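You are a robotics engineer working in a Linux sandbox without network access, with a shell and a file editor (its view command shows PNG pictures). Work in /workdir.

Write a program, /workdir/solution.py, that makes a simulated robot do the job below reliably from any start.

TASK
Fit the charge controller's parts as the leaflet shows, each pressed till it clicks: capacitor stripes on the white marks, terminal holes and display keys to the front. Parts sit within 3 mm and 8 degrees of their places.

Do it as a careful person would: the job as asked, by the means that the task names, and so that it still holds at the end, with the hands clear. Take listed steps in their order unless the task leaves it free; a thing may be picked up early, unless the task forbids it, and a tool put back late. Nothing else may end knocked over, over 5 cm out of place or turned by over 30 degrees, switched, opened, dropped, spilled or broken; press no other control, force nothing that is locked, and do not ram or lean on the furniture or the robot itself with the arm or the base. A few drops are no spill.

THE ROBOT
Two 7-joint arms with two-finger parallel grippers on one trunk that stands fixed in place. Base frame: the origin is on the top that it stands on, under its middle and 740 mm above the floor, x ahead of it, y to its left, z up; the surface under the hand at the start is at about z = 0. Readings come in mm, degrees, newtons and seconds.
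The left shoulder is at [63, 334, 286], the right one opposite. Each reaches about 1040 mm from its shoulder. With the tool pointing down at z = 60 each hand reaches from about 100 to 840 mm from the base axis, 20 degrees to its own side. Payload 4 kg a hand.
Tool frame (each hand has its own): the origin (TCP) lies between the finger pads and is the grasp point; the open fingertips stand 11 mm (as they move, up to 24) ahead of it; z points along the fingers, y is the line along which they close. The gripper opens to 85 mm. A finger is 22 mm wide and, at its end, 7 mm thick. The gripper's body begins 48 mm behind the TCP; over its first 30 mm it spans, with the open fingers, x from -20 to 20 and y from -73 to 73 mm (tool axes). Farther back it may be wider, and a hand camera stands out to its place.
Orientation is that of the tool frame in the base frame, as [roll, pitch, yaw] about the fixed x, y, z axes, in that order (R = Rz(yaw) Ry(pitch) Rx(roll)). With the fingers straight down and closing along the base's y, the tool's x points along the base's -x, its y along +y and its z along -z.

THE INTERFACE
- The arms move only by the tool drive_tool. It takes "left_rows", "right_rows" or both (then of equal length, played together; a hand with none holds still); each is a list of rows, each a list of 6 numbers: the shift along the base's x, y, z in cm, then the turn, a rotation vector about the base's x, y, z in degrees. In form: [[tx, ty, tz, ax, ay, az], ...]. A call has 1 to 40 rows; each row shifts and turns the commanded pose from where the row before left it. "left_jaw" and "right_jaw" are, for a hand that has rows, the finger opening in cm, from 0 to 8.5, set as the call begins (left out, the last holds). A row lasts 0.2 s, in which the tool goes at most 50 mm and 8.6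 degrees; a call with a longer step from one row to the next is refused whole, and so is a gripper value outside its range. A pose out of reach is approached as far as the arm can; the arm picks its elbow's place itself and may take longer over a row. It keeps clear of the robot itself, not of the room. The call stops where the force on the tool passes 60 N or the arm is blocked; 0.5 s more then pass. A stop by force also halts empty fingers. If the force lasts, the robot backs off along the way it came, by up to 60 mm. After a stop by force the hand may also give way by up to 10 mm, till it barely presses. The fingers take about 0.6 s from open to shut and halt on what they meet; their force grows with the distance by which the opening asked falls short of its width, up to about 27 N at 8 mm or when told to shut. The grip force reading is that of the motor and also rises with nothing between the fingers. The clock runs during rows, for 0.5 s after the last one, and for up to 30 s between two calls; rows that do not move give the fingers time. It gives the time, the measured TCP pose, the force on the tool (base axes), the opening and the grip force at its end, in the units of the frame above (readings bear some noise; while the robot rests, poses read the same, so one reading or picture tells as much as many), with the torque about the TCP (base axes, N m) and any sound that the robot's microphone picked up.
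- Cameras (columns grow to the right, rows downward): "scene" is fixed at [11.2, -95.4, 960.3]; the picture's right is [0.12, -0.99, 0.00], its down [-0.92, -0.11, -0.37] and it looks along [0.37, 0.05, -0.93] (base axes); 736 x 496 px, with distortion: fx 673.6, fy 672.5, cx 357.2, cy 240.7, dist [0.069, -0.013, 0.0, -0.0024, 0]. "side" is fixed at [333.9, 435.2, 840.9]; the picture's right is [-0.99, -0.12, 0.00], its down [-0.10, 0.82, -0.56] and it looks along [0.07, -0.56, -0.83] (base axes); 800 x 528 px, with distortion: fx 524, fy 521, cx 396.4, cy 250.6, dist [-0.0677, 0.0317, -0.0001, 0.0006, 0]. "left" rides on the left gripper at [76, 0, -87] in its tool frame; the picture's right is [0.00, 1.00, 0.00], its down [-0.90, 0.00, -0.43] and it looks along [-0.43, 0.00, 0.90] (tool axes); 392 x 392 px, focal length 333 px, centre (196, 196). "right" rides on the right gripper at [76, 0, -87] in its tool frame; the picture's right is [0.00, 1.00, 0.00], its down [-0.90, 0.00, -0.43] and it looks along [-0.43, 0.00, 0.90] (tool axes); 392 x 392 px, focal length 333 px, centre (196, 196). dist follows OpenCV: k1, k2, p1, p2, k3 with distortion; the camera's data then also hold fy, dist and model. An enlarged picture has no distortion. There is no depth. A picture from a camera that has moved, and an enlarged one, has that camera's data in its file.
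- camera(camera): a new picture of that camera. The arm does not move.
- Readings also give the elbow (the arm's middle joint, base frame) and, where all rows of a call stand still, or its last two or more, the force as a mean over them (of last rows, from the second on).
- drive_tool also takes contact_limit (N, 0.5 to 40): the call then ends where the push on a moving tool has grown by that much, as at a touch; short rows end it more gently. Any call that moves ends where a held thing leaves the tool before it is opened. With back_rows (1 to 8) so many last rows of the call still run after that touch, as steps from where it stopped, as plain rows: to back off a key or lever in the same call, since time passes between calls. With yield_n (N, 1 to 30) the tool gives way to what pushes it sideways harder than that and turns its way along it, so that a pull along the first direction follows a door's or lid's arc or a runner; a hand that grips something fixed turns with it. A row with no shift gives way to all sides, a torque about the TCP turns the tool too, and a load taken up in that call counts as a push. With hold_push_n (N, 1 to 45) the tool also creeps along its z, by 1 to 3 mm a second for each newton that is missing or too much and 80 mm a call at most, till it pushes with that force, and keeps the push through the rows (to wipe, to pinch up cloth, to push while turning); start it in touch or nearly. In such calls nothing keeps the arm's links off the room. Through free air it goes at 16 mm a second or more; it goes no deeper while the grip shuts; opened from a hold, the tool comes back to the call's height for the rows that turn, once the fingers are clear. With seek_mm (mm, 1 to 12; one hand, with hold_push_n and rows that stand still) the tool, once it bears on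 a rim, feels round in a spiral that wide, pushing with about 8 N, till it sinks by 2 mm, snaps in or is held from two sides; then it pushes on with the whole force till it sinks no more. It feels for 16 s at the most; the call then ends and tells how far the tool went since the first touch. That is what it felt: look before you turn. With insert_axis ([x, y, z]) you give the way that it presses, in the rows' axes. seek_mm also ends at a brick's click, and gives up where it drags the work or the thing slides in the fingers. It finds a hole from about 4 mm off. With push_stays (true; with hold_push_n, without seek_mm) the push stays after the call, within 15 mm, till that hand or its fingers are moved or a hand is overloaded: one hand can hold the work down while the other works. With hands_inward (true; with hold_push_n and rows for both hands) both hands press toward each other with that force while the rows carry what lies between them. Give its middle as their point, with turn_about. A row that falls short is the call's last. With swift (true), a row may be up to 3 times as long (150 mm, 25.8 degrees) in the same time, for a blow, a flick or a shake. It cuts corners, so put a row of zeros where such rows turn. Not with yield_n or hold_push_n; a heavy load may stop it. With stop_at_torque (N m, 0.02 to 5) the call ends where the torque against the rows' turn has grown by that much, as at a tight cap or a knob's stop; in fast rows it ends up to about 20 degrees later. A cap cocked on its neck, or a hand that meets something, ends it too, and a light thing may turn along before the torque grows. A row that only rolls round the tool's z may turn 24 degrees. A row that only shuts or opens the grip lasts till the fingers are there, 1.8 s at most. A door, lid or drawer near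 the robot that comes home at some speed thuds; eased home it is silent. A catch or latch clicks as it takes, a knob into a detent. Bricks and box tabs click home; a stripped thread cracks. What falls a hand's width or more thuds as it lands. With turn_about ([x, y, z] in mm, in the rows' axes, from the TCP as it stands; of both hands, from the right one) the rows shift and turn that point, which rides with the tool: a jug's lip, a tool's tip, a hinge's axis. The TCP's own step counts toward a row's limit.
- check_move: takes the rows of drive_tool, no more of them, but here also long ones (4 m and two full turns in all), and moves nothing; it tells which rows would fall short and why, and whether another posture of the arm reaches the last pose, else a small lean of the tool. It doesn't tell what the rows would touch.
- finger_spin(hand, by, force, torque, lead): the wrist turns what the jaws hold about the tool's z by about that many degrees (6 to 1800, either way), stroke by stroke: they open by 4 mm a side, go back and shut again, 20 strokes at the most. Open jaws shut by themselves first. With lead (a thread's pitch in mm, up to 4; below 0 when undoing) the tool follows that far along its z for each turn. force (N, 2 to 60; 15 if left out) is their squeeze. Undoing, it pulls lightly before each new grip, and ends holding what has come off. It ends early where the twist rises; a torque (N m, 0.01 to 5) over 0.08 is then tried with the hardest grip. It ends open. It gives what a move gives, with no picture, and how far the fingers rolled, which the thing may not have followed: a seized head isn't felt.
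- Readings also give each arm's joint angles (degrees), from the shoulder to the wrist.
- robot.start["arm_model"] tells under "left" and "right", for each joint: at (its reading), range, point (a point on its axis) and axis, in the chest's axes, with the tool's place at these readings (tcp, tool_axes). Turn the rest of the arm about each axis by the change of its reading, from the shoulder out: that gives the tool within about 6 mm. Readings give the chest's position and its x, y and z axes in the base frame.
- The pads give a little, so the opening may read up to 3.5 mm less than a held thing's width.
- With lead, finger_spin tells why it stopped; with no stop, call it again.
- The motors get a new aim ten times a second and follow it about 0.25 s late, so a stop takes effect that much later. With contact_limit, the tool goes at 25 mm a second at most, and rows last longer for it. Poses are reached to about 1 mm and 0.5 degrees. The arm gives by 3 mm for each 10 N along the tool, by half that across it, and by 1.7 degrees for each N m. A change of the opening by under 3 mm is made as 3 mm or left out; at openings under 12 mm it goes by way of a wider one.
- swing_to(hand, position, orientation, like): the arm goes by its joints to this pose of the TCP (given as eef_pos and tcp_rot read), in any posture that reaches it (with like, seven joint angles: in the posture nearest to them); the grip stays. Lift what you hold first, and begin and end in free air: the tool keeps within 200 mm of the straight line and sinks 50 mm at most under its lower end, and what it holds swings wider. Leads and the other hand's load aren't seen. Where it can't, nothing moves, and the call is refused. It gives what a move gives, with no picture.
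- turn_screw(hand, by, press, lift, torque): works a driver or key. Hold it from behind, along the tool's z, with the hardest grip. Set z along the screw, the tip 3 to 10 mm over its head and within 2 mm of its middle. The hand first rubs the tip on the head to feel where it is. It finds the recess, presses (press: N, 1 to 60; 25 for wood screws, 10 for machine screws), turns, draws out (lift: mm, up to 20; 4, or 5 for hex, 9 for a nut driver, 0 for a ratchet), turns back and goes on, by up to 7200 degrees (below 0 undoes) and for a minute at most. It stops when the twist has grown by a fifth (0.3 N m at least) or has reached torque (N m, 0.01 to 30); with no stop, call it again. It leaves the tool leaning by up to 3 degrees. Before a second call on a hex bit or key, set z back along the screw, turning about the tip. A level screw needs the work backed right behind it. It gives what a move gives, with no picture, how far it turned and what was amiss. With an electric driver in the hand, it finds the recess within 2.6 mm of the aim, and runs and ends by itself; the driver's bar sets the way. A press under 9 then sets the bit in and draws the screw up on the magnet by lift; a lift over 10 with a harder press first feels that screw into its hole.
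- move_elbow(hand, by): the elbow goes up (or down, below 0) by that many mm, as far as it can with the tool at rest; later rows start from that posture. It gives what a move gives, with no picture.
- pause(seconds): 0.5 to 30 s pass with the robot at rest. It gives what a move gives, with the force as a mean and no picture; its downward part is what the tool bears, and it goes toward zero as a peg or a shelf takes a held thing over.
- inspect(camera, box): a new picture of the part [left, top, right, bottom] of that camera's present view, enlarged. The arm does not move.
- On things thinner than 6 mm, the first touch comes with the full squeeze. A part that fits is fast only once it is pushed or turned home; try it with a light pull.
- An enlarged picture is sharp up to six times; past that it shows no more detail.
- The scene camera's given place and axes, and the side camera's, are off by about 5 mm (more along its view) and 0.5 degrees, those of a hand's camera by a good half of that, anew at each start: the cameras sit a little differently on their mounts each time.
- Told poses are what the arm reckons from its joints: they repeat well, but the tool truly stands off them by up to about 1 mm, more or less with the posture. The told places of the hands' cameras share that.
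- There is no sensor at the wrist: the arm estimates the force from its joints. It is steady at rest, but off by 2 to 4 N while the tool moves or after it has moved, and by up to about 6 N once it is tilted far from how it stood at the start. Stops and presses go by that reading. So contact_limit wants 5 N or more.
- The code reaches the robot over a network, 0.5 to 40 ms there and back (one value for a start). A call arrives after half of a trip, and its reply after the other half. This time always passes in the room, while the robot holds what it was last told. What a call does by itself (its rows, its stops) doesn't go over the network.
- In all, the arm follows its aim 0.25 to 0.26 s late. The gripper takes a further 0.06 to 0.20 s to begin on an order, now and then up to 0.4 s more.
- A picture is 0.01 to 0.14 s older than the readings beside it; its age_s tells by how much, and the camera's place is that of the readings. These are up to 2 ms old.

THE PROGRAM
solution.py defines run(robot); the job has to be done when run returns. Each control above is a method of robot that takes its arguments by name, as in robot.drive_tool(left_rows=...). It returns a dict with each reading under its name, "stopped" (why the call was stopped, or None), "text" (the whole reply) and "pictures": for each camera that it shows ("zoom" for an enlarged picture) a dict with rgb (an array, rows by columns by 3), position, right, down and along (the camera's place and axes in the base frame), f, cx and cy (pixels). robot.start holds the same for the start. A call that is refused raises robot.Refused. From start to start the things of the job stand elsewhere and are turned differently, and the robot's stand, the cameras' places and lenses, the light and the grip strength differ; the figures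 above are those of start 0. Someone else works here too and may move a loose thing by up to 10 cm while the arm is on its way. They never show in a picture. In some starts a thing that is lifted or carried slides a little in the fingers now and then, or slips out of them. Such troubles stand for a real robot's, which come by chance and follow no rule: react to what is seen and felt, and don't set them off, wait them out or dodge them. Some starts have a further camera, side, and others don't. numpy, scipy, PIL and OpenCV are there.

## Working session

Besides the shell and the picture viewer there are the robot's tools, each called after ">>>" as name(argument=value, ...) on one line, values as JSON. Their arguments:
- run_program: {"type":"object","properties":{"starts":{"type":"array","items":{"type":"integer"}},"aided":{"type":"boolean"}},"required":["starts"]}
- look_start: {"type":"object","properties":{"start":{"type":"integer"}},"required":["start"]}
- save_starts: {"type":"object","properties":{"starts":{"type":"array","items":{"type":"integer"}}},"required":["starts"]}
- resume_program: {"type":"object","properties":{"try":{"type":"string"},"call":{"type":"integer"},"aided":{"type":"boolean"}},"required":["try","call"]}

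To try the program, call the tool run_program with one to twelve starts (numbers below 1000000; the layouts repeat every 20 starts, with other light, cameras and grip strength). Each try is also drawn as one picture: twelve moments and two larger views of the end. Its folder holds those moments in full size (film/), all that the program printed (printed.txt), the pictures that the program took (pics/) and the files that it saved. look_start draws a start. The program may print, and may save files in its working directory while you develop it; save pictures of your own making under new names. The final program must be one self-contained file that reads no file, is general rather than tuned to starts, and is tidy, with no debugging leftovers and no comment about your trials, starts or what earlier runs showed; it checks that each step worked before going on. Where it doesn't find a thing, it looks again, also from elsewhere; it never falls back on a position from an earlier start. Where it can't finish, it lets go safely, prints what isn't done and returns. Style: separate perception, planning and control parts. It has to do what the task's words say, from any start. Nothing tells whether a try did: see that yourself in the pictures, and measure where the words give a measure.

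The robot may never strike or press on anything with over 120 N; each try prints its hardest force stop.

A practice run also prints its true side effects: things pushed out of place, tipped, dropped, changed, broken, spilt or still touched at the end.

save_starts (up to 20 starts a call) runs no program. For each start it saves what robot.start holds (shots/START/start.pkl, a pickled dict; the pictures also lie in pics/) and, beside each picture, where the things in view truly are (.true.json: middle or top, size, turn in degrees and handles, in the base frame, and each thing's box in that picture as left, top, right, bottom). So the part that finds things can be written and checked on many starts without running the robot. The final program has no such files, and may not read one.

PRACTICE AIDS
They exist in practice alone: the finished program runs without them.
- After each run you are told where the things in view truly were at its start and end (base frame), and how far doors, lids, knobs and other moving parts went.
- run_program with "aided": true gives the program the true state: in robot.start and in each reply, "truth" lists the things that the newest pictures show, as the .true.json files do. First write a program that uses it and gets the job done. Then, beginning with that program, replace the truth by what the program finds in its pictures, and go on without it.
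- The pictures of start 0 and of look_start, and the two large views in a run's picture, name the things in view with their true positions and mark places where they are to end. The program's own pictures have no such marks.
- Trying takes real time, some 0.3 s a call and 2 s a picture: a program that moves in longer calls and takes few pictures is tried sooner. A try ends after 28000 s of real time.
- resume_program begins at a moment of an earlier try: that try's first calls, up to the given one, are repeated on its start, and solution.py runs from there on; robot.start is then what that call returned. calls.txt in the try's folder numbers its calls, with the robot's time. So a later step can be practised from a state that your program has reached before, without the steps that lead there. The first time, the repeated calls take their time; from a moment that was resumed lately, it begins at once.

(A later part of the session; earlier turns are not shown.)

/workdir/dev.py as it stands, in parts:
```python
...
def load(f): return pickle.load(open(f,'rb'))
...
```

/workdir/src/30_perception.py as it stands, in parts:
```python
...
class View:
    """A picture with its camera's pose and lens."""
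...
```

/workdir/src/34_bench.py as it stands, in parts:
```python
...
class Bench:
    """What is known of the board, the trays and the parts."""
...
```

```bash
cd /workdir && cat src/41_kin.py src/42_grasp.py
```

```text
def bends(matrix):
    """The two sets of turns about z, y and z that make up a rotation."""
    bend = np.degrees(np.arccos(np.clip(matrix[2, 2], -1, 1)))
    first = np.degrees(np.arctan2(matrix[1, 2], matrix[0, 2]))
    last = heading(inverse(turn(z=first) @ turn(y=bend)) @ matrix)
    return np.array([first, bend, last]), wrapped(np.array([first + 180, -bend, last + 180]))


class Kinematics:
    """An arm's joints: where they put the tool, and which posture suits a pose of the tool."""

    MARGINS = np.array([30, 15, 30, 2.5, 30, 10, 20])
    SIDEWAYS = 100.0

    def __init__(self, model, chest):
        self.angles, self.ranges = np.array(model["at"]), np.array(model["range"])
        self.points, self.axes = np.array(model["point"]) + chest, np.array(model["axis"])
        self.tool = shift(*np.array(model["tcp"]) + chest)
        self.tool[:3, :3] = np.array(model["tool_axes"]).T
        links = self.links(np.zeros(7))
        self.shoulder, elbow, wrist, tcp = self.joints(np.zeros(7))
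        self.upper, self.fore, self.hand = length(np.diff([self.shoulder, elbow, wrist, tcp], axis=0))
        self.senses = np.array([np.sign((link[:3, :3] @ axis).sum()) for link, axis in zip(links, self.axes)])

    def links(self, angles):
        links = [np.eye(4)]
        for point, axis, change in zip(self.points, self.axes, angles - self.angles):
            links.append(links[-1] @ shift(*point) @ turn(*axis * change) @ shift(*-point))
        return links

    def joints(self, angles):
        """The places of shoulder, elbow, wrist and TCP."""
        links = self.links(angles)
        return np.array([carry(links[i], self.points[i]) for i in (1, 3, 5)] + [(links[7] @ self.tool)[:3, 3]])

    def outboard(self, points):
        """How far the points stand out beside the room that the robot takes itself."""
        return max(np.abs(np.asarray(points)[..., 1]).max() - abs(self.shoulder[1]) - self.SIDEWAYS, 0.0)

    def solve(self, tool, swivel):
        """The strain and the joint angles for a tool pose, the elbow turned by `swivel` from its highest place."""
        wrist = carry(tool, (0, 0, -self.hand))
        reach, way = length(wrist - self.shoulder), unit(wrist - self.shoulder)
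        along = (reach ** 2 + self.upper ** 2 - self.fore ** 2) / (2 * reach)
        if reach > self.upper + self.fore - 8 or along >= self.upper:
            return np.inf, None
        hinge = turn(*way * swivel)[:3, :3] @ unit(np.cross(UP, way))
        upper = (way * along + np.cross(way, hinge) * np.sqrt(self.upper ** 2 - along ** 2)) / self.upper
        elbow = self.shoulder + upper * self.upper
        frame = np.eye(4)
        frame[:3, :3] = np.c_[np.cross(hinge, upper), hinge, upper]
        fold = np.degrees(np.arccos(np.clip(upper @ unit(wrist - elbow), -1, 1)))
        first = min(bends(frame), key=lambda a: abs(a[0]) + abs(a[2]))
        last = min(bends(inverse(frame @ turn(y=fold)) @ tool @ turn(z=180)), key=lambda a: abs(a[0]))
        angles = np.r_[first, fold, last] * self.senses
        if (np.abs(angles - self.ranges.mean(axis=1)) > np.ptp(self.ranges, axis=1) / 2 - self.MARGINS).any():
            return np.inf, None
        camera = carry(tool, CAMERA_MOUNT[:3, 3] * 0.5)
        strain = (swivel / 25) ** 2 + ((angles[[2, 4, 6]] / (90, 90, 120)) ** 2).sum()
        return strain + (self.outboard([elbow, wrist, camera]) / 10) ** 2, angles

    def posture(self, *tools):
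        """The least strain with which the arm takes all these poses, and its joint angles for the first."""
        best = np.inf, None
        for swivel in sorted(span(45, 15), key=abs):
            if (swivel / 25) ** 2 < best[0]:
                strains, angles = zip(*(self.solve(tool, swivel) for tool in tools))
                if max(strains) < best[0]:
                    best = max(strains), angles[0]
        return best

    def sweep(self, start, end):
        """The places of shoulder, elbow, wrist and TCP while the joints go from one posture to the other."""
        return np.array([self.joints(start + (end - start) * part) for part in np.linspace(0, 1, 11)])


class HeightMap:
    """How high the things on the bench stand, with a margin round each."""

    CORNER, SIZE = np.array([-100, -800]), np.array([1000, 1600])

    def __init__(self, placed):
        self.cells = np.zeros(self.SIZE[::-1], np.float32)
        hulls = [carry(pose, hull) for shape, pose in placed for hull in shape.hulls]
        for hull in sorted(hulls, key=lambda points: points[:, 2].max()):
            outline = cv2.convexHull(np.round((hull[:, :2] - self.CORNER) * 16).astype(np.int32))
            cv2.fillConvexPoly(self.cells, outline, max(float(hull[:, 2].max()), 0.0), shift=4)
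        self.cells = cv2.dilate(self.cells, cv2.getStructuringElement(cv2.MORPH_ELLIPSE, (3, 3)))

    def heights(self, points):
        x, y = np.clip(np.round(points[..., :2] - self.CORNER).astype(int), 0, self.SIZE - 1).T
        return self.cells[y, x].T

    def clearance(self, points):
        return float((points[:, 2] - self.heights(points)).min())


def lattice(xs, ys, zs, spacing):
    axes = [np.linspace(low, high, int((high - low) / spacing) + 2) for low, high in (xs, ys, zs)]
    return np.array(np.meshgrid(*axes)).reshape(3, -1).T


@lru_cache(maxsize=None)
def hand_points(width, opening):
    """Points that fill the hand, in the tool's frame, while its fingers go between these two openings."""
    tip, inner, outer = fingertip(width), width / 2, opening / 2
    finger = np.concatenate([lattice((-11, 11), (inner, outer + 7), (tip - 37, tip), 3),
                             lattice((-8, 8), (outer + 7, outer + 14), (tip - 37, tip - 9), 4),
                             lattice((-20, 20), (inner, outer + 36), (-60, tip - 40), 8)])
    return np.concatenate([finger, finger * (1, -1, 1), lattice((-40, 40), (-48, 48), (-140, -78), 16),
                           lattice((-20, 20), (-48, 48), (-78, -48), 12), lattice((40, 105), (-24, 24), (-125, -75), 10),
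                           lattice((-46, 46), (-46, 46), (-350, -140), 23)])


@dataclass
class Grasp:
    """Where the tool takes a part, how wide the part is there, and how far the fingers open for it."""
    tool: np.ndarray
    width: float
    opening: float
    cost: float


def closing_lines(kind, pose):
    """The nearly level directions along which the fingers can grip a part: direction, width and cost."""
    if not kind.round:
        usual = 0 if kind is DISPLAY else 1
        lines = [(pose[:3, axis], kind.size[axis], 6.0 * (axis != usual)) for axis in (0, 1)]
    elif lean(pose) < 8 or lean(pose) > 172:
        lines = [(pose[:3, :3] @ turn(z=angle)[:3, 1], kind.size[0], abs(angle) / 45) for angle in range(-75, 91, 15)]
    else:
        lines = [(unit(np.cross(UP, pose[:3, 2])), kind.size[0], 0.0)]
    return [(unit(line * (1, 1, 0)), width, cost) for line, width, cost in lines if abs(line[2]) < 0.6]


def grasps(kind, pose, pitches, relief):
    """The ways to take a part where it lies, without touching anything else."""
    corners = carry(pose, kind.shape.corners)
    middle, top = kind.middle(pose), corners[:, 2].max()
    lowest = pose[2, 3] + kind.tips if lean(pose) < 8 else corners[:, 2].min() + 1.5
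    for line, width, cost in closing_lines(kind, pose):
        pad = lattice((-11, 11), (0, 0), (fingertip(width) - 37, fingertip(width)), 1.5)
        for sense, pitch in product((1, -1), pitches):
            tool = tool_pose((0, 0, 0), np.degrees(np.arctan2(sense * line[0], -sense * line[1])), pitch)
            points = carry(tool, pad)
            for rise, gap in product((0, 2, 4), (12, 6)):
                height = lowest + rise - points[:, 2].min()
                touching = points[points[:, 2] + height < top]
                if top - lowest - rise < 2.5:
                    break
                placed = shift(*(middle - touching.mean(axis=0))[:2], height) @ tool
                if relief.clearance(carry(placed, hand_points(width, width + gap))) > 0.5:
                    yield Grasp(placed, width, width + gap, cost + (pitch / 12) ** 2 + rise + 12 / gap)
                    break


@dataclass
class Plan:
    """An arm, its grasp, and the pose to which it brings the part."""
    side: str
    grasp: Grasp
    goal: np.ndarray
    cost: float


def before(tool):
    """The pose from which the hand looks at what it is going to take."""
    return raised(tool @ shift(z=-75), TRAVEL_HEIGHT)


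def plan_move(part, goals, pitches, relief, arms):
    """The easiest way to bring a part to one of the goal poses in one grasp, or None."""
    best = None
    for grasp in sorted(grasps(part.kind, part.pose, pitches, relief), key=lambda grasp: grasp.cost):
        if best and grasp.cost > best.cost:
            break
        held = squeezed(part.kind, inverse(grasp.tool) @ part.pose)
        for goal in goals:
            tool = goal @ inverse(held)
            if relief.clearance(carry(tool, hand_points(grasp.width, grasp.width + 5))) < 0.3:
                continue
            for side, arm in arms.items():
                foreign = (grasp.tool[1, 3] + 60) * np.sign(arm.shoulder[1]) < -100
                cost = grasp.cost + 50 * foreign + ((180 - lean(tool)) / 20) ** 2
                if best is None or cost < best.cost:
                    cost += arm.posture(before(grasp.tool), grasp.tool)[0] + arm.posture(raised(tool, TRAVEL_HEIGHT), tool)[0]
                if cost < (best.cost if best else np.inf):
                    best = Plan(side, grasp, goal, cost)
    return best
```

```bash
cd /workdir && cat src/50_arm.py src/60_job.py dbg.py dev.py
```

```text
# ==========================================================================
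# Control
# ==========================================================================

class Setback(Exception):
    """A step didn't work."""


class Arm:
    """One arm with its gripper and its camera.

    The tool's told position is steadily a little off the one that its
    camera's place implies. All poses here are those of the camera.
    """

    def __init__(self, robot, side):
        self.robot, self.side, self.reply = robot, side, robot.start
        self.lens = robot.start["pictures"][side]
        self.kinematics = Kinematics(robot.start["arm_model"][side], np.array(robot.start["chest position"]))
        self.correction, self.clicked = np.eye(4), False
        self.aim = View(self.lens).tool
        self.bias = self.aim[:3, 3] - self.reading("eef_pos")

    def reading(self, name):
        return np.array(self.reply[f"{self.side}_{name}"], float)

    @property
    def pose(self):
        pose = shift(*self.reading("eef_pos") + self.bias)
        pose[:3, :3] = Rotation.from_euler("xyz", self.reading("tcp_rot"), degrees=True).as_matrix()
        return pose

    @property
    def opening(self):
        return float(self.reading("opening"))

    def fingers(self):
        return gripper_shape(self.opening), self.pose

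    def drive(self, rows, jaw=None, **options):
        options[f"{self.side}_rows"] = [[float(value) for value in row] for row in rows]
        if jaw is not None:
            options[f"{self.side}_jaw"] = float(np.clip(jaw, 0, 85)) / 10
        self.reply = self.robot.drive_tool(**options)
        self.clicked |= any(sound in str(self.reply.get("heard")) for sound in ("snap", "click"))
        return self.reply["stopped"]

    def move(self, *targets, jaw=None, step=40.0, rest=2, **options):
        """Goes through the targets. Tells whether it got to the last one."""
        poses = [self.aim]
        for target in targets:
            poses += path(poses[-1], target, step)
        rows = [np.r_[(b[:3, 3] - a[:3, 3]) / 10, rotation_vector(b @ inverse(a))] for a, b in zip(poses, poses[1:])]
        rows += [np.zeros(6)] * rest
        stopped = any(self.drive(rows[first:first + 40], jaw, **options) for first in range(0, len(rows), 40))
        miss = offset(self.pose, targets[-1])
        there = not stopped and length(miss[:3]) < 3.0 and length(miss[3:]) < 1.5
        self.aim = targets[-1] if there else self.pose
        return there

    def travel(self, target, *later):
        """Goes up, and across to over the target, in a posture that also suits the poses that come later."""
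        height = TRAVEL_HEIGHT
        while True:
            above = raised(target, height)
            _, angles = self.kinematics.posture(above, *later)
            if angles is None or height > 3 * TRAVEL_HEIGHT:
                raise Setback("out of reach")
            if self.aim[2, 3] < height - 2:
                self.move(raised(self.aim, height), rest=0)
            lowest = self.kinematics.sweep(self.reading("joint angles"), angles)[:, 3, 2].min()
            if lowest > TRAVEL_HEIGHT - 15:
                break
            height += TRAVEL_HEIGHT - lowest + 10
        turns = Rotation.from_matrix(above[:3, :3]).as_euler("xyz", degrees=True)
        try:
            self.reply = self.robot.swing_to(hand=self.side, position=above[:3, 3].tolist(), orientation=turns.tolist(),
                                             like=angles.tolist())
        except self.robot.Refused as refusal:
            raise Setback(f"no way there: {refusal}")
        self.aim = self.pose if self.reply["stopped"] else above

    def push(self, force, **options):
        """Presses straight down with that force."""
        self.drive([np.zeros(6)] * 4, hold_push_n=force, insert_axis=[0, 0, -1], **options)
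        self.aim = self.pose

    def set_jaw(self, opening):
        self.drive([np.zeros(6)] * 3, opening)

    def look(self, point=None, radius=None):
        """A picture of the hand's camera; with a point, enlarged to the ball of that radius round it."""
        if point is None:
            reply = self.robot.camera(camera=self.side)
        else:
            size, focal = self.lens["rgb"].shape[0], self.lens["f"]
            local = carry(inverse(self.pose @ CAMERA_MOUNT @ self.correction), point)
            half = int(np.clip(radius * focal / local[2], size / 12 + 1, size / 2))
            middle = np.clip(local[:2] / local[2] * focal + (self.lens["cx"], self.lens["cy"]), half, size - half)
            left, top = (int(value) - half for value in middle)
            reply = self.robot.inspect(camera=self.side, box=[left, top, left + 2 * half, top + 2 * half])
        picture, = reply["pictures"].values()
        view = View(picture, self.correction)
        self.bias += 0.25 * (view.tool[:3, 3] - self.pose[:3, 3])
        return view


class Dropped(Setback):
    pass


class Job:

    def __init__(self, robot):
        self.robot, self.bench = robot, Bench()
        self.arms = {side: Arm(robot, side) for side in REST}
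        self.working = None

    def use(self, side):
        """The arm of that side, once the other is out of its way."""
        if self.working != side:
            other, = (arm for arm in self.arms.values() if arm.side != side)
            other.travel(REST[other.side])
            self.working = side
        return self.arms[side]

    def survey(self):
        bench = self.bench
        view = View(self.robot.start["pictures"]["scene"])
        _, bench.board = locate(view, [(BOARD, np.eye(4))], (330, -50, BOARD_HEIGHT), 200, np.arange(-135, -44, 7.5))
        for tray, y in zip(bench.trays, (190, -290)):
            _, rough = locate(view, bench.contents(tray), (330, y, TRAY_HEIGHT), 200, np.arange(-180, 1, 7.5))
            arm = self.use(tray.side)
            views = []
            for look in CALIBRATION_LOOKS:
                arm.travel(looking_at(bench.board[:3, 3], *look))
                views.append(arm.look(bench.board[:3, 3], 125))
            arm.correction, bench.board, support = calibrate(views, bench.board)
            note("cal", arm.side, offset(np.eye(4), arm.correction), bench.board[:3, 3], heading(bench.board), support)
            bench.place_tray(tray, rough)
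            self.sight_tray(arm, tray)

    def sight_tray(self, arm, tray):
        middle = tray.pose[:3, 3]
        arm.travel(looking_at(middle, 340, 270, 20))
        fit = find_tray(arm.look(), self.bench.contents(tray), middle, 120, heading(tray.pose) + span(45, 7.5))
        note("tray", offset(tray.pose, fit.pose), fit.support)
        self.bench.place_tray(tray, fit.pose)

    def pick(self, arm, part, grasp):
        kind = part.kind
        others = self.bench.things(part)
        arm.travel(before(grasp.tool), grasp.tool)
        arm.move(before(grasp.tool), jaw=grasp.opening)
        views = [arm.look(kind.middle(part.pose), 35)]
        fit = find_upright(views, kind, part.pose, others + [arm.fingers()], 8)
        note("above", offset(part.pose, fit.pose), fit.support)
        if fit.support < 0.5:
            raise Setback("not in its place")
        tool = fit.pose @ inverse(part.pose) @ grasp.tool
        if not (arm.move(shift(z=35) @ tool) and arm.move(tool, step=5, contact_limit=8)):
            raise Setback("the fingers met something")
        views.append(arm.look(kind.middle(fit.pose), 28))
        near = find_upright(views[1:], kind, fit.pose, others + [arm.fingers()], 1.6)
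        fit2 = find_upright(views, kind, fit.pose, others + [arm.fingers()], 0)
        note("at", offset(fit.pose, fit2.pose), fit2.support, near.support)
        if near.support < 0.5:
            raise Setback("not between the fingers")
        part.pose = fit2.pose
        arm.set_jaw(0)
        if abs(arm.opening - grasp.width) > 3:
            arm.set_jaw(grasp.opening)
            raise Setback("not gripped")
        part.state = "held"
        held = squeezed(kind, inverse(views[-1].tool) @ part.pose)
        arm.move(shift(z=12) @ arm.aim, step=4, rest=0)
        self.check_grip(arm, part)
        return held

    def check_grip(self, arm, part):
        if arm.opening < 2.5:
            part.state = "astray"
            raise Dropped("dropped")

    def insert(self, arm, part, held, goal):
        kind, bench = part.kind, self.bench
        place = inverse(bench.board) @ goal
        tool = goal @ inverse(held)
        arm.move(raised(arm.aim, TRAVEL_HEIGHT), rest=0)
        self.check_grip(arm, part)
        arm.travel(tool, tool)
        self.check_grip(arm, part)
        arm.move(shift(z=kind.lead + 9) @ tool)
        for attempt in range(4):
            self.check_grip(arm, part)
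            part.pose = arm.pose @ held
            fit = fit_pose([arm.look()], BOARD, bench.board, (1, 1, 1, 0.03, 0.03, 0.1),
                           bench.things(BOARD) + [arm.fingers()], reaches=(1.5, 0.7, 0.5))
            note("board", offset(bench.board, fit.pose), fit.support)
            bench.board = fit.pose
            seat = bench.board @ place
            view = arm.look(kind.middle(part.pose), 30)
            fit = find_held(view, kind, held, bench.things(part) + [arm.fingers()])
            note("hand", offset(view.tool @ held, fit.pose), fit.support)
            held = inverse(view.tool) @ fit.pose
            tool = seat @ inverse(held)
            height = lambda: (arm.pose @ held)[2, 3] - seat[2, 3]
            arm.clicked = False
            arm.move(shift(z=kind.lead + 2.5) @ tool, step=5)
            self.check_grip(arm, part)
            arm.move(shift(z=-3) @ tool, step=2, rest=0, contact_limit=6)
            self.check_grip(arm, part)
            note("touch", offset(seat, arm.pose @ held))
            if height() > 2.8:
                arm.push(10)
                note("rim", height())
            if height() > 2.8 and attempt:
                arm.push(12, seek_mm=3)
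                note("seek", height())
            if height() <= 2.8:
                break
            arm.move(shift(z=kind.lead + 9) @ tool, step=5)
        for force in (14, 18, 22, 26, 30):
            if arm.clicked or height() < -2:
                break
            arm.push(force)
            note("push", force, height(), arm.clicked)
        arm.set_jaw(arm.opening + 5)
        arm.move(shift(z=25) @ arm.aim, before(arm.aim), step=20)
        part.state, part.pose = "fitted", seat
        fit = fit_pose([arm.look(kind.middle(seat), 35)], kind.shape, seat, (0.3, 0.3, 3, 0.3, 0.3, 1),
                       bench.things(part) + [arm.fingers()], reaches=(2, 1, 0.5))
        note("seated", offset(seat, fit.pose), fit.support, arm.clicked)

    def fit_all(self):
        reach = {side: arm.kinematics for side, arm in self.arms.items()}
        for kind, place in LEAFLET:
            part = next(part for part in self.bench.parts if part.kind is kind and part.state == "packed")
            note("=====", kind.name)
            for attempt in range(3):
                try:
                    plan = plan_move(part, kind.turns(self.bench.board @ shift(*place)), range(-10, 46, 5),
                                     HeightMap(self.bench.things(part)), reach)
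                    if plan is None:
                        raise Setback("no grasp")
                    arm = self.use(plan.side)
                    self.insert(arm, part, self.pick(arm, part, plan.grasp), plan.goal)
                    break
                except Dropped as trouble:
                    note("TROUBLE", trouble, arm.pose[:3, 3])
                    study_drop(self, arm, part)
                    break
                except Setback as trouble:
                    note("TROUBLE", trouble)
                    self.robot.camera(camera="scene")
                    self.sight_tray(self.use(part.tray.side), part.tray)
            else:
                part.state = "astray"


def run(robot):
    job = Job(robot)
    job.survey()
    job.fit_all()
    for arm in job.arms.values():
        arm.travel(REST[arm.side])


import pickle, sys
np.set_printoptions(precision=2,suppress=True,linewidth=200)
LOG=open('log.txt','w'); CALLS=[0]; NOTES=[]
def note(*a):
    s=' '.join(f'{x:.2f}' if isinstance(x,float) else str(x) for x in a); LOG.write(s+'\n'); LOG.flush(); NOTES.append(s)
    if s.startswith('TROUBLE'): print(CALLS[0],[n for n in NOTES if n.startswith('=====')][-1:],s)
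class Spy:
    def __init__(s,robot): s.r=robot; s.start=robot.start; s.Refused=robot.Refused
    def __getattr__(s,name):
        f=getattr(s.r,name)
        def g(**o):
            r=f(**o); CALLS[0]+=1
            if name in('drive_tool','swing_to'):
                h=o.get('hand') or ('left' if 'left_rows' in o else 'right')
                ex={k:v for k,v in r.items() if not k.startswith(('left','right','chest','stopped')) and k not in('text','pictures','truth','clock','arm_model')}
                opt={k:v for k,v in o.items() if 'rows' not in k and k!='insert_axis'} if name=='drive_tool' else f"SWING to {np.round(o['position'],1)} like {np.round(o['like'])} got {np.round(r[h+'_joint angles'])} E{r[h+'_elbow']}"
                ex={k:v for k,v in ex.items() if 'so far' not in k}
                if any('leant' in k or 'touch' in k for k in ex): print(CALLS[0],ex)
                LOG.write(f"   #{CALLS[0]} {r['clock']} {h[0]} {r[h+'_eef_pos']} {r[h+'_tcp_rot']} F{r[h+'_force']} op {r[h+'_opening']}/{r[h+'_gripper_force']} {opt or ''} {(r['stopped'] or '')[:110]} {ex or ''}\n")
            elif r.get('pictures'):
                p=dict(list(r['pictures'].values())[0]); p['rgb']=cv2.imencode('.png',np.asarray(p['rgb'],np.uint8))[1].tobytes()
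                arm=JOB[0].arms.get(o.get('camera')) if JOB else None
                m=dict(picture=p,camera=o.get('camera'),correction=arm.correction if arm else np.eye(4),opening=arm.opening if arm else 0,state=state() if JOB else None)
                pickle.dump(m,open(f'v{CALLS[0]:03d}.pkl','wb'))
                LOG.write(f"   #{CALLS[0]} {name} {o.get('camera')}"+(f" aim-cam {offset(View(list(r['pictures'].values())[0]).tool,arm.aim)} bias {arm.bias}" if arm else '')+'\n')
            LOG.flush()
            return r
        return g
JOB=[]
def state():
    j=JOB[0]; b=j.bench
    return dict(board=b.board,trays=[t.pose for t in b.trays],parts=[(p.state,p.pose) for p in b.parts],working=j.working,arms={s:(a.correction,a.bias.copy(),a.aim) for s,a in j.arms.items()})
_init=Job.__init__
def init(self,robot): _init(self,robot); JOB[:]=[self]
Job.__init__=init
def study_drop(job,arm,part):
    at=arm.pose[:3,3]*(1,1,0)+(0,0,15); part.pose=None
    arm.set_jaw(85)
    for look in((300,270,25),(300,450,15)):
        try: arm.travel(looking_at(at,*look)); arm.look()
        except Setback: pass
    arm.travel(REST[arm.side]); job.robot.camera(camera='scene')
_run=run
def run(robot):
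    _run(Spy(robot))
    print('clicked',sum(n.startswith('seated') and n.endswith('True') for n in NOTES),'rim',sum(n.startswith('rim') for n in NOTES),'calls',CALLS[0])
import glob,pickle,sys,json
exec(''.join(open(f).read() for f in sorted(glob.glob('/workdir/src/*.py'))))
np.set_printoptions(precision=2,suppress=True,linewidth=170)
def load(f): return pickle.load(open(f,'rb'))
def save(f,im): cv2.imwrite(f,np.clip(im,0,255).astype(np.uint8)[...,::-1])
HE0={'left':nudge([-0.87,-2.83,1.94,-0.07,-0.05,-0.23]),'right':nudge([1.17,0.69,-5.08,-0.13,-0.16,0])}
def ortho(views,pose,xr,yr,z=0,s=8):
    X,Y=np.meshgrid(np.arange(xr[0]*s,xr[1]*s)/s,np.arange(yr[1]*s,yr[0]*s,-1)/s)
    P=carry(pose,np.stack([X,Y,0*X+z],-1)); out=np.zeros(X.shape+(3,),np.float32)
    for v in views:
        uv=v.project(P); m=v.inside(uv,-.5); out[m]=v.sample(uv)[m]
    return out
def overlay(e,pose,k=3,crop=None,img=None):
    v=e.view; im=cv2.resize(np.clip(v.rgb*1.25,0,255).astype(np.uint8),None,fx=k,fy=k,interpolation=cv2.INTER_CUBIC) if img is None else img
    if len(e.points):
      uv=(v.project(carry(pose,e.points))+.5)*k-.5; m=e.misses(pose); sc=v.focal[0]/np.linalg.norm(pose[:3,3]-v.eye)
      for p,w,x,d in zip(uv,e.weights,e.expected,m):
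        if x<.03: continue
        c=(0,255,0) if w>.3*x and abs(d)<max(.35*sc,.8) else (255,0,255)
        cv2.circle(im,tuple(np.round(p*16).astype(int)),14,c,-1,cv2.LINE_AA,4)
    return im
def crop(im,v,P,r,k,out=300):
    c=(v.project(P)+.5)*k; rr=int(r*k*v.focal[0]/np.linalg.norm(P-v.eye))
    return cv2.resize(cv2.getRectSubPix(im,(2*rr,2*rr),tuple(c)),(out,out),interpolation=cv2.INTER_AREA)
def mosaic(fs,he):
    ps=[load(f) for f in sorted(fs)]; n=max(int(f[-5]) for f in fs)+1
    p=dict(ps[0]); p['rgb']=np.vstack([np.hstack([q['rgb'] for q in ps[i:i+n]]) for i in range(0,len(ps),n)]); return View(p,he)
def grid(ims,n):
    ims=list(ims)
    while len(ims)%n: ims.append(ims[0]*0)
    return np.vstack([np.hstack(ims[i:i+n]) for i in range(0,len(ims),n)])
def rv(run,n):
    m=load(f'{run}/v{n:03d}.pkl'); f=[q for q in sorted(glob.glob(f'{run}/pics/*.json'),key=lambda q:int(q.split('/')[-1].split('_')[0])) if '/000_' not in q][sorted(int(q.split('/v')[-1][:-4]) for q in glob.glob(f'{run}/v*.pkl')).index(n)]
    p=json.load(open(f)); p['rgb']=cv2.imread(f[:-4]+'png')[...,::-1].copy()
    v=View(p,m['correction']); v.meta=m; return v
KINDS={k.name:k for k,_ in LEAFLET}
def wrist_angle(pose):
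    x, y, _, _ = Rotation.from_matrix(pose[:3, :3]).as_quat()
    return 315 + wrapped(2 * np.degrees(np.arctan2(y, x)) - 315)
```

```bash
cd /workdir && cat >> dev.py <<'EOF'

def rv(run,n):
    m=load(f'{run}/v{n:03d}.pkl'); p=dict(m['picture']); p['rgb']=cv2.imdecode(np.frombuffer(p['rgb'],np.uint8),1)
    v=View(p,m['correction']); v.meta=m; return v
def bench_from(m):
    b=Bench(); s=m['state']; b.board=s['board']
    for t,p in zip(b.trays,s['trays']): t.pose=p
    for p,(st,po) in zip(b.parts,s['parts']): p.state,p.pose=st,po
    return b
EOF
ls runs/011_start1 | head -100 | tr '\n' ' '; grep -n -E "^=====|^hand|^touch|^rim|^seek|^push|^seated|TROUBLE" runs/011_start1/log.txt | cut -c1-150 | head -150
```

```text
calls.txt film film.png log.txt pics printed.txt solution.py v003.pkl v005.pkl v007.pkl v009.pkl v011.pkl v013.pkl v016.pkl v018.pkl v020.pkl v022.pkl v024.pkl v026.pkl v029.pkl v032.pkl v039.pkl v040.pkl v050.pkl v057.pkl v060.pkl v066.pkl v067.pkl v072.pkl v073.pkl v079.pkl v080.pkl v086.pkl v087.pkl v100.pkl v106.pkl v109.pkl v115.pkl v116.pkl v123.pkl v126.pkl v129.pkl v135.pkl v136.pkl v141.pkl v142.pkl v148.pkl v149.pkl v155.pkl v156.pkl v167.pkl v171.pkl v174.pkl v180.pkl v181.pkl v191.pkl v194.pkl v197.pkl v203.pkl v204.pkl v209.pkl v210.pkl v216.pkl v219.pkl v222.pkl v228.pkl v229.pkl v234.pkl v235.pkl v242.pkl v246.pkl v249.pkl v255.pkl v256.pkl v261.pkl v262.pkl v267.pkl v271.pkl v274.pkl v280.pkl v281.pkl v286.pkl v287.pkl v293.pkl v296.pkl v299.pkl v305.pkl v306.pkl v311.pkl v312.pkl v324.pkl v328.pkl v331.pkl v337.pkl v338.pkl v345.pkl v348.pkl v351.pkl v357.pkl v358.pkl 31:===== red fuse
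49:hand [-0.15 -0.06 -2.52  0.02 18.18 -0.44] 0.54
52:touch [-1.19  0.41  2.26  0.16  0.12  0.02]
54:push 14 1.75 False
56:push 18 1.65 False
58:push 22 1.49 False
60:push 26 1.31 False
62:push 30 1.21 False
66:seated [-0.45  0.13 -3.52  0.04 -0.08 -0.02] 0.56 False
67:===== yellow fuse
88:hand [ -0.84  -0.1    1.15   0.12 -15.46   0.16] 0.82
91:touch [-1.65  0.01  7.2   0.21 -0.07 -0.02]
93:rim 7.19
98:hand [  3.68   0.11   2.83  -0.28 -19.71   0.53] 0.90
101:touch [ 0.07 -0.01  9.22  0.1  -0.08 -0.09]
103:rim 9.10
105:seek 8.58
110:hand [-0.05 -0.14 -0.18  0.11  0.07  0.04] 0.67
113:touch [ 0.28 -0.21  8.44 -0.05 -0.1  -0.24]
115:rim 8.43
117:seek 8.24
122:hand [-0.13 -0.02 -0.03  0.01 -0.02 -0.  ] 0.68
125:touch [ 0.05  0.38  8.17 -0.28  0.09 -0.11]
127:rim 8.19
129:seek 8.23
132:push 14 7.73 False
134:push 18 7.69 False
136:push 22 7.72 False
138:push 26 7.68 False
140:push 30 7.53 False
144:seated [-0.01 -0.47  3.47  0.1  -0.   -0.48] 0.45 False
145:===== buzzer
165:hand [ 0.34 -0.12 -0.2   0.09  1.02  0.  ] 0.82
168:touch [ 0.59 -0.39  0.43  0.19  0.18 -0.08]
170:push 14 0.23 False
172:push 18 -0.76 True
176:seated [ 0.23  0.1  -0.52  0.01  0.09  0.02] 0.84 True
177:===== display module
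194:hand [-0.03 -0.17 -0.17  0.32  0.18  0.21] 0.89
197:touch [ 0.16 -0.38  5.51  0.33  0.17 -0.07]
199:rim 4.91
204:hand [0.01 0.01 0.01 0.04 0.01 0.06] 0.89
207:touch [-0.04 -0.23  5.12 -0.33 -0.11  0.03]
209:rim 4.42
211:seek 2.86
216:hand [-0.   -0.03 -0.   -0.09 -0.01  0.  ] 0.90
219:touch [-0.58 -0.39  6.87 -0.23 -0.01  0.02]
221:rim 4.57
223:seek 2.95
228:hand [ 0.    0.02  0.04 -0.   -0.01  0.01] 0.90
231:touch [ 0.16 -0.3   5.86 -0.33  0.08 -0.17]
233:rim 4.86
235:seek 2.97
238:push 14 5.25 False
240:push 18 2.65 False
242:push 22 -0.15 True
246:seated [-0.13 -0.03  0.3   0.47 -0.08  0.1 ] 0.94 True
247:===== green terminal block
265:hand [ 6.16  0.09 -5.29 -0.02 -6.38 -0.04] 0.65
268:touch [ 1.36  0.81  1.09 -0.12 -0.    0.03]
270:push 14 0.98 False
272:push 18 0.98 False
274:push 22 0.97 False
276:push 26 0.78 False
278:push 30 0.88 False
282:seated [-0.43 -0.15  2.72 -0.08  0.07  0.47] 0.85 False
283:===== grey terminal block
300:hand [ 0.09 -0.11  0.25  0.03  0.38 -0.06] 0.66
303:touch [ 1.89  0.3   8.09 -0.06 -0.07  0.07]
305:rim 7.89
310:hand [ 0.26 -0.04  0.2  -0.03  0.19 -0.05] 0.78
313:touch [ 0.2   0.    2.11 -0.09  0.02  0.02]
315:push 14 0.81 True
319:seated [ 0.25 -0.03  0.72  0.01 -0.01 -0.07] 0.94 True
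320:===== blue terminal block
337:hand [  2.94   0.01  -1.72  -0.02 -11.95  -0.01] 0.77
340:touch [ 1.27  0.39  3.6   0.08  0.05 -0.17]
342:rim 3.39
347:hand [-2.16  0.12  4.68  0.06  8.73 -0.05] 0.70
350:touch [ 0.09  0.28  3.99 -0.02  0.28  0.37]
352:rim 3.51
354:seek 2.37
358:seated [ 0.04  0.03  1.7  -0.    0.01 -0.04] 1.00 True
359:===== menu knob
377:hand [ 0.09 -0.02  0.07 -0.03 -0.07 -0.  ] 0.44
380:touch [ 0.85 -0.34  7.3  -0.02 -0.07 -0.  ]
382:rim 6.99
387:hand [ -9.26   5.05 -13.11   9.13  19.89   0.23] 0.81
390:touch [-0.36 -0.16 -3.36 -0.01  0.23 -0.35]
394:seated [-0.12 -0.5   1.27  0.06 -0.01 -0.06] 0.17 False
395:===== relay
413:hand [-0.4  -0.01  0.31 -0.07  1.76  0.03] 0.97
416:touch [ 1.5   0.42  4.65 -0.05 -0.14  0.  ]
418:rim 4.57
423:hand [ 0.04 -0.01 -0.38 -0.05  0.19  0.  ] 0.97
426:touch [ 0.19 -0.12  0.92  0.19 -0.35  0.03]
428:push 14 -0.72 True
432:seated [ 0.09 -0.05  1.41  0.02  0.07 -0.39] 0.83 True
433:===== relay
450:hand [-0.75  0.01  0.43  0.06  4.54 -0.06] 0.96
453:touch [1.67 0.92 5.65 0.18 0.17 0.12]
455:rim 5.64
460:hand [-0.   -0.02 -0.   -0.03 -0.03 -0.06] 0.97
463:touch [ 0.03  0.41  5.46 -0.05 -0.16  0.06]
465:rim 5.35
467:seek 2.49
469:push 14 1.68 False
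471:push 18 1.68 False
473:push 22 1.58 False
475:push 26 0.98 False
477:push 30 -0.53 True
481:seated [ 0.4  -0.33  0.79  0.1   0.2  -0.46] 0.88 True
482:===== ring choke
500:hand [ 0.31 -0.03  0.02 -0.01 -0.17  0.01] 0.89
503:touch [ 0.55 -0.26  1.28  0.01 -0.14 -0.03]
505:push 14 1.08 False
507:push 18 -0.02 True
511:seated [-0.09  0.02 -1.6   0.04  0.13 -0.03] 0.81 True
512:===== heat sink
529:hand [ 0.17  0.01 -0.25  0.04  0.09 -0.02] 0.97
532:touch [ 0.39 -0.41  1.44  0.06 -0.04  0.05]
534:push 14 1.24 False
536:push 18 1.15 False
538:push 22 0.35 True
542:seated [-0.05 -0.12  0.32  0.04  0.03  0.13] 0.90 True
543:===== heat sink
560:hand [-0.    0.07  0.13  0.15  0.02 -0.15] 0.93
563:touch [ 0.59  0.1   1.4   0.06  0.05 -0.05]
565:push 14 1.20 False
567:push 18 -0.10 True
571:seated [ 0.09 -0.02 -0.09  0.07  0.03  0.02] 0.98 True
572:===== capacitor
590:hand [-0.51 -0.04 -0.66 -0.04 -0.53 -0.  ] 0.68
593:touch [ 1.34 -0.23  4.16 -0.13  0.14  0.24]
595:rim 4.06
600:hand [-0.14 -0.   -0.25 -0.02 -0.22 -0.  ] 0.66
603:touch [-0.14 -0.05  0.63 -0.24  0.02  0.24]
605:push 14 0.23 False
607:push 18 -0.67 True
611:seated [ 0.04  0.07 -0.47 -0.06 -0.22 -0.17] 0.78 True
612:===== capacitor
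629:hand [-0.37 -0.03 -0.53 -0.03 -0.42 -0.  ] 0.72
632:touch [ 0.93  0.62  3.64  0.09  0.06 -0.06]
634:rim 3.54
639:hand [-0.13 -0.01 -0.25 -0.02 -0.19 -0.  ] 0.68
642:touch [ 0.21  0.02  0.52  0.07 -0.12 -0.04]
644:push 14 -0.58 True
648:seated [ 0.02 -0.01 -0.61 -0.07 -0.26 -0.15] 0.72 True
649:===== capacitor
667:hand [ 0.43 -0.02 -0.26 -0.06  0.23  0.02] 0.82
```

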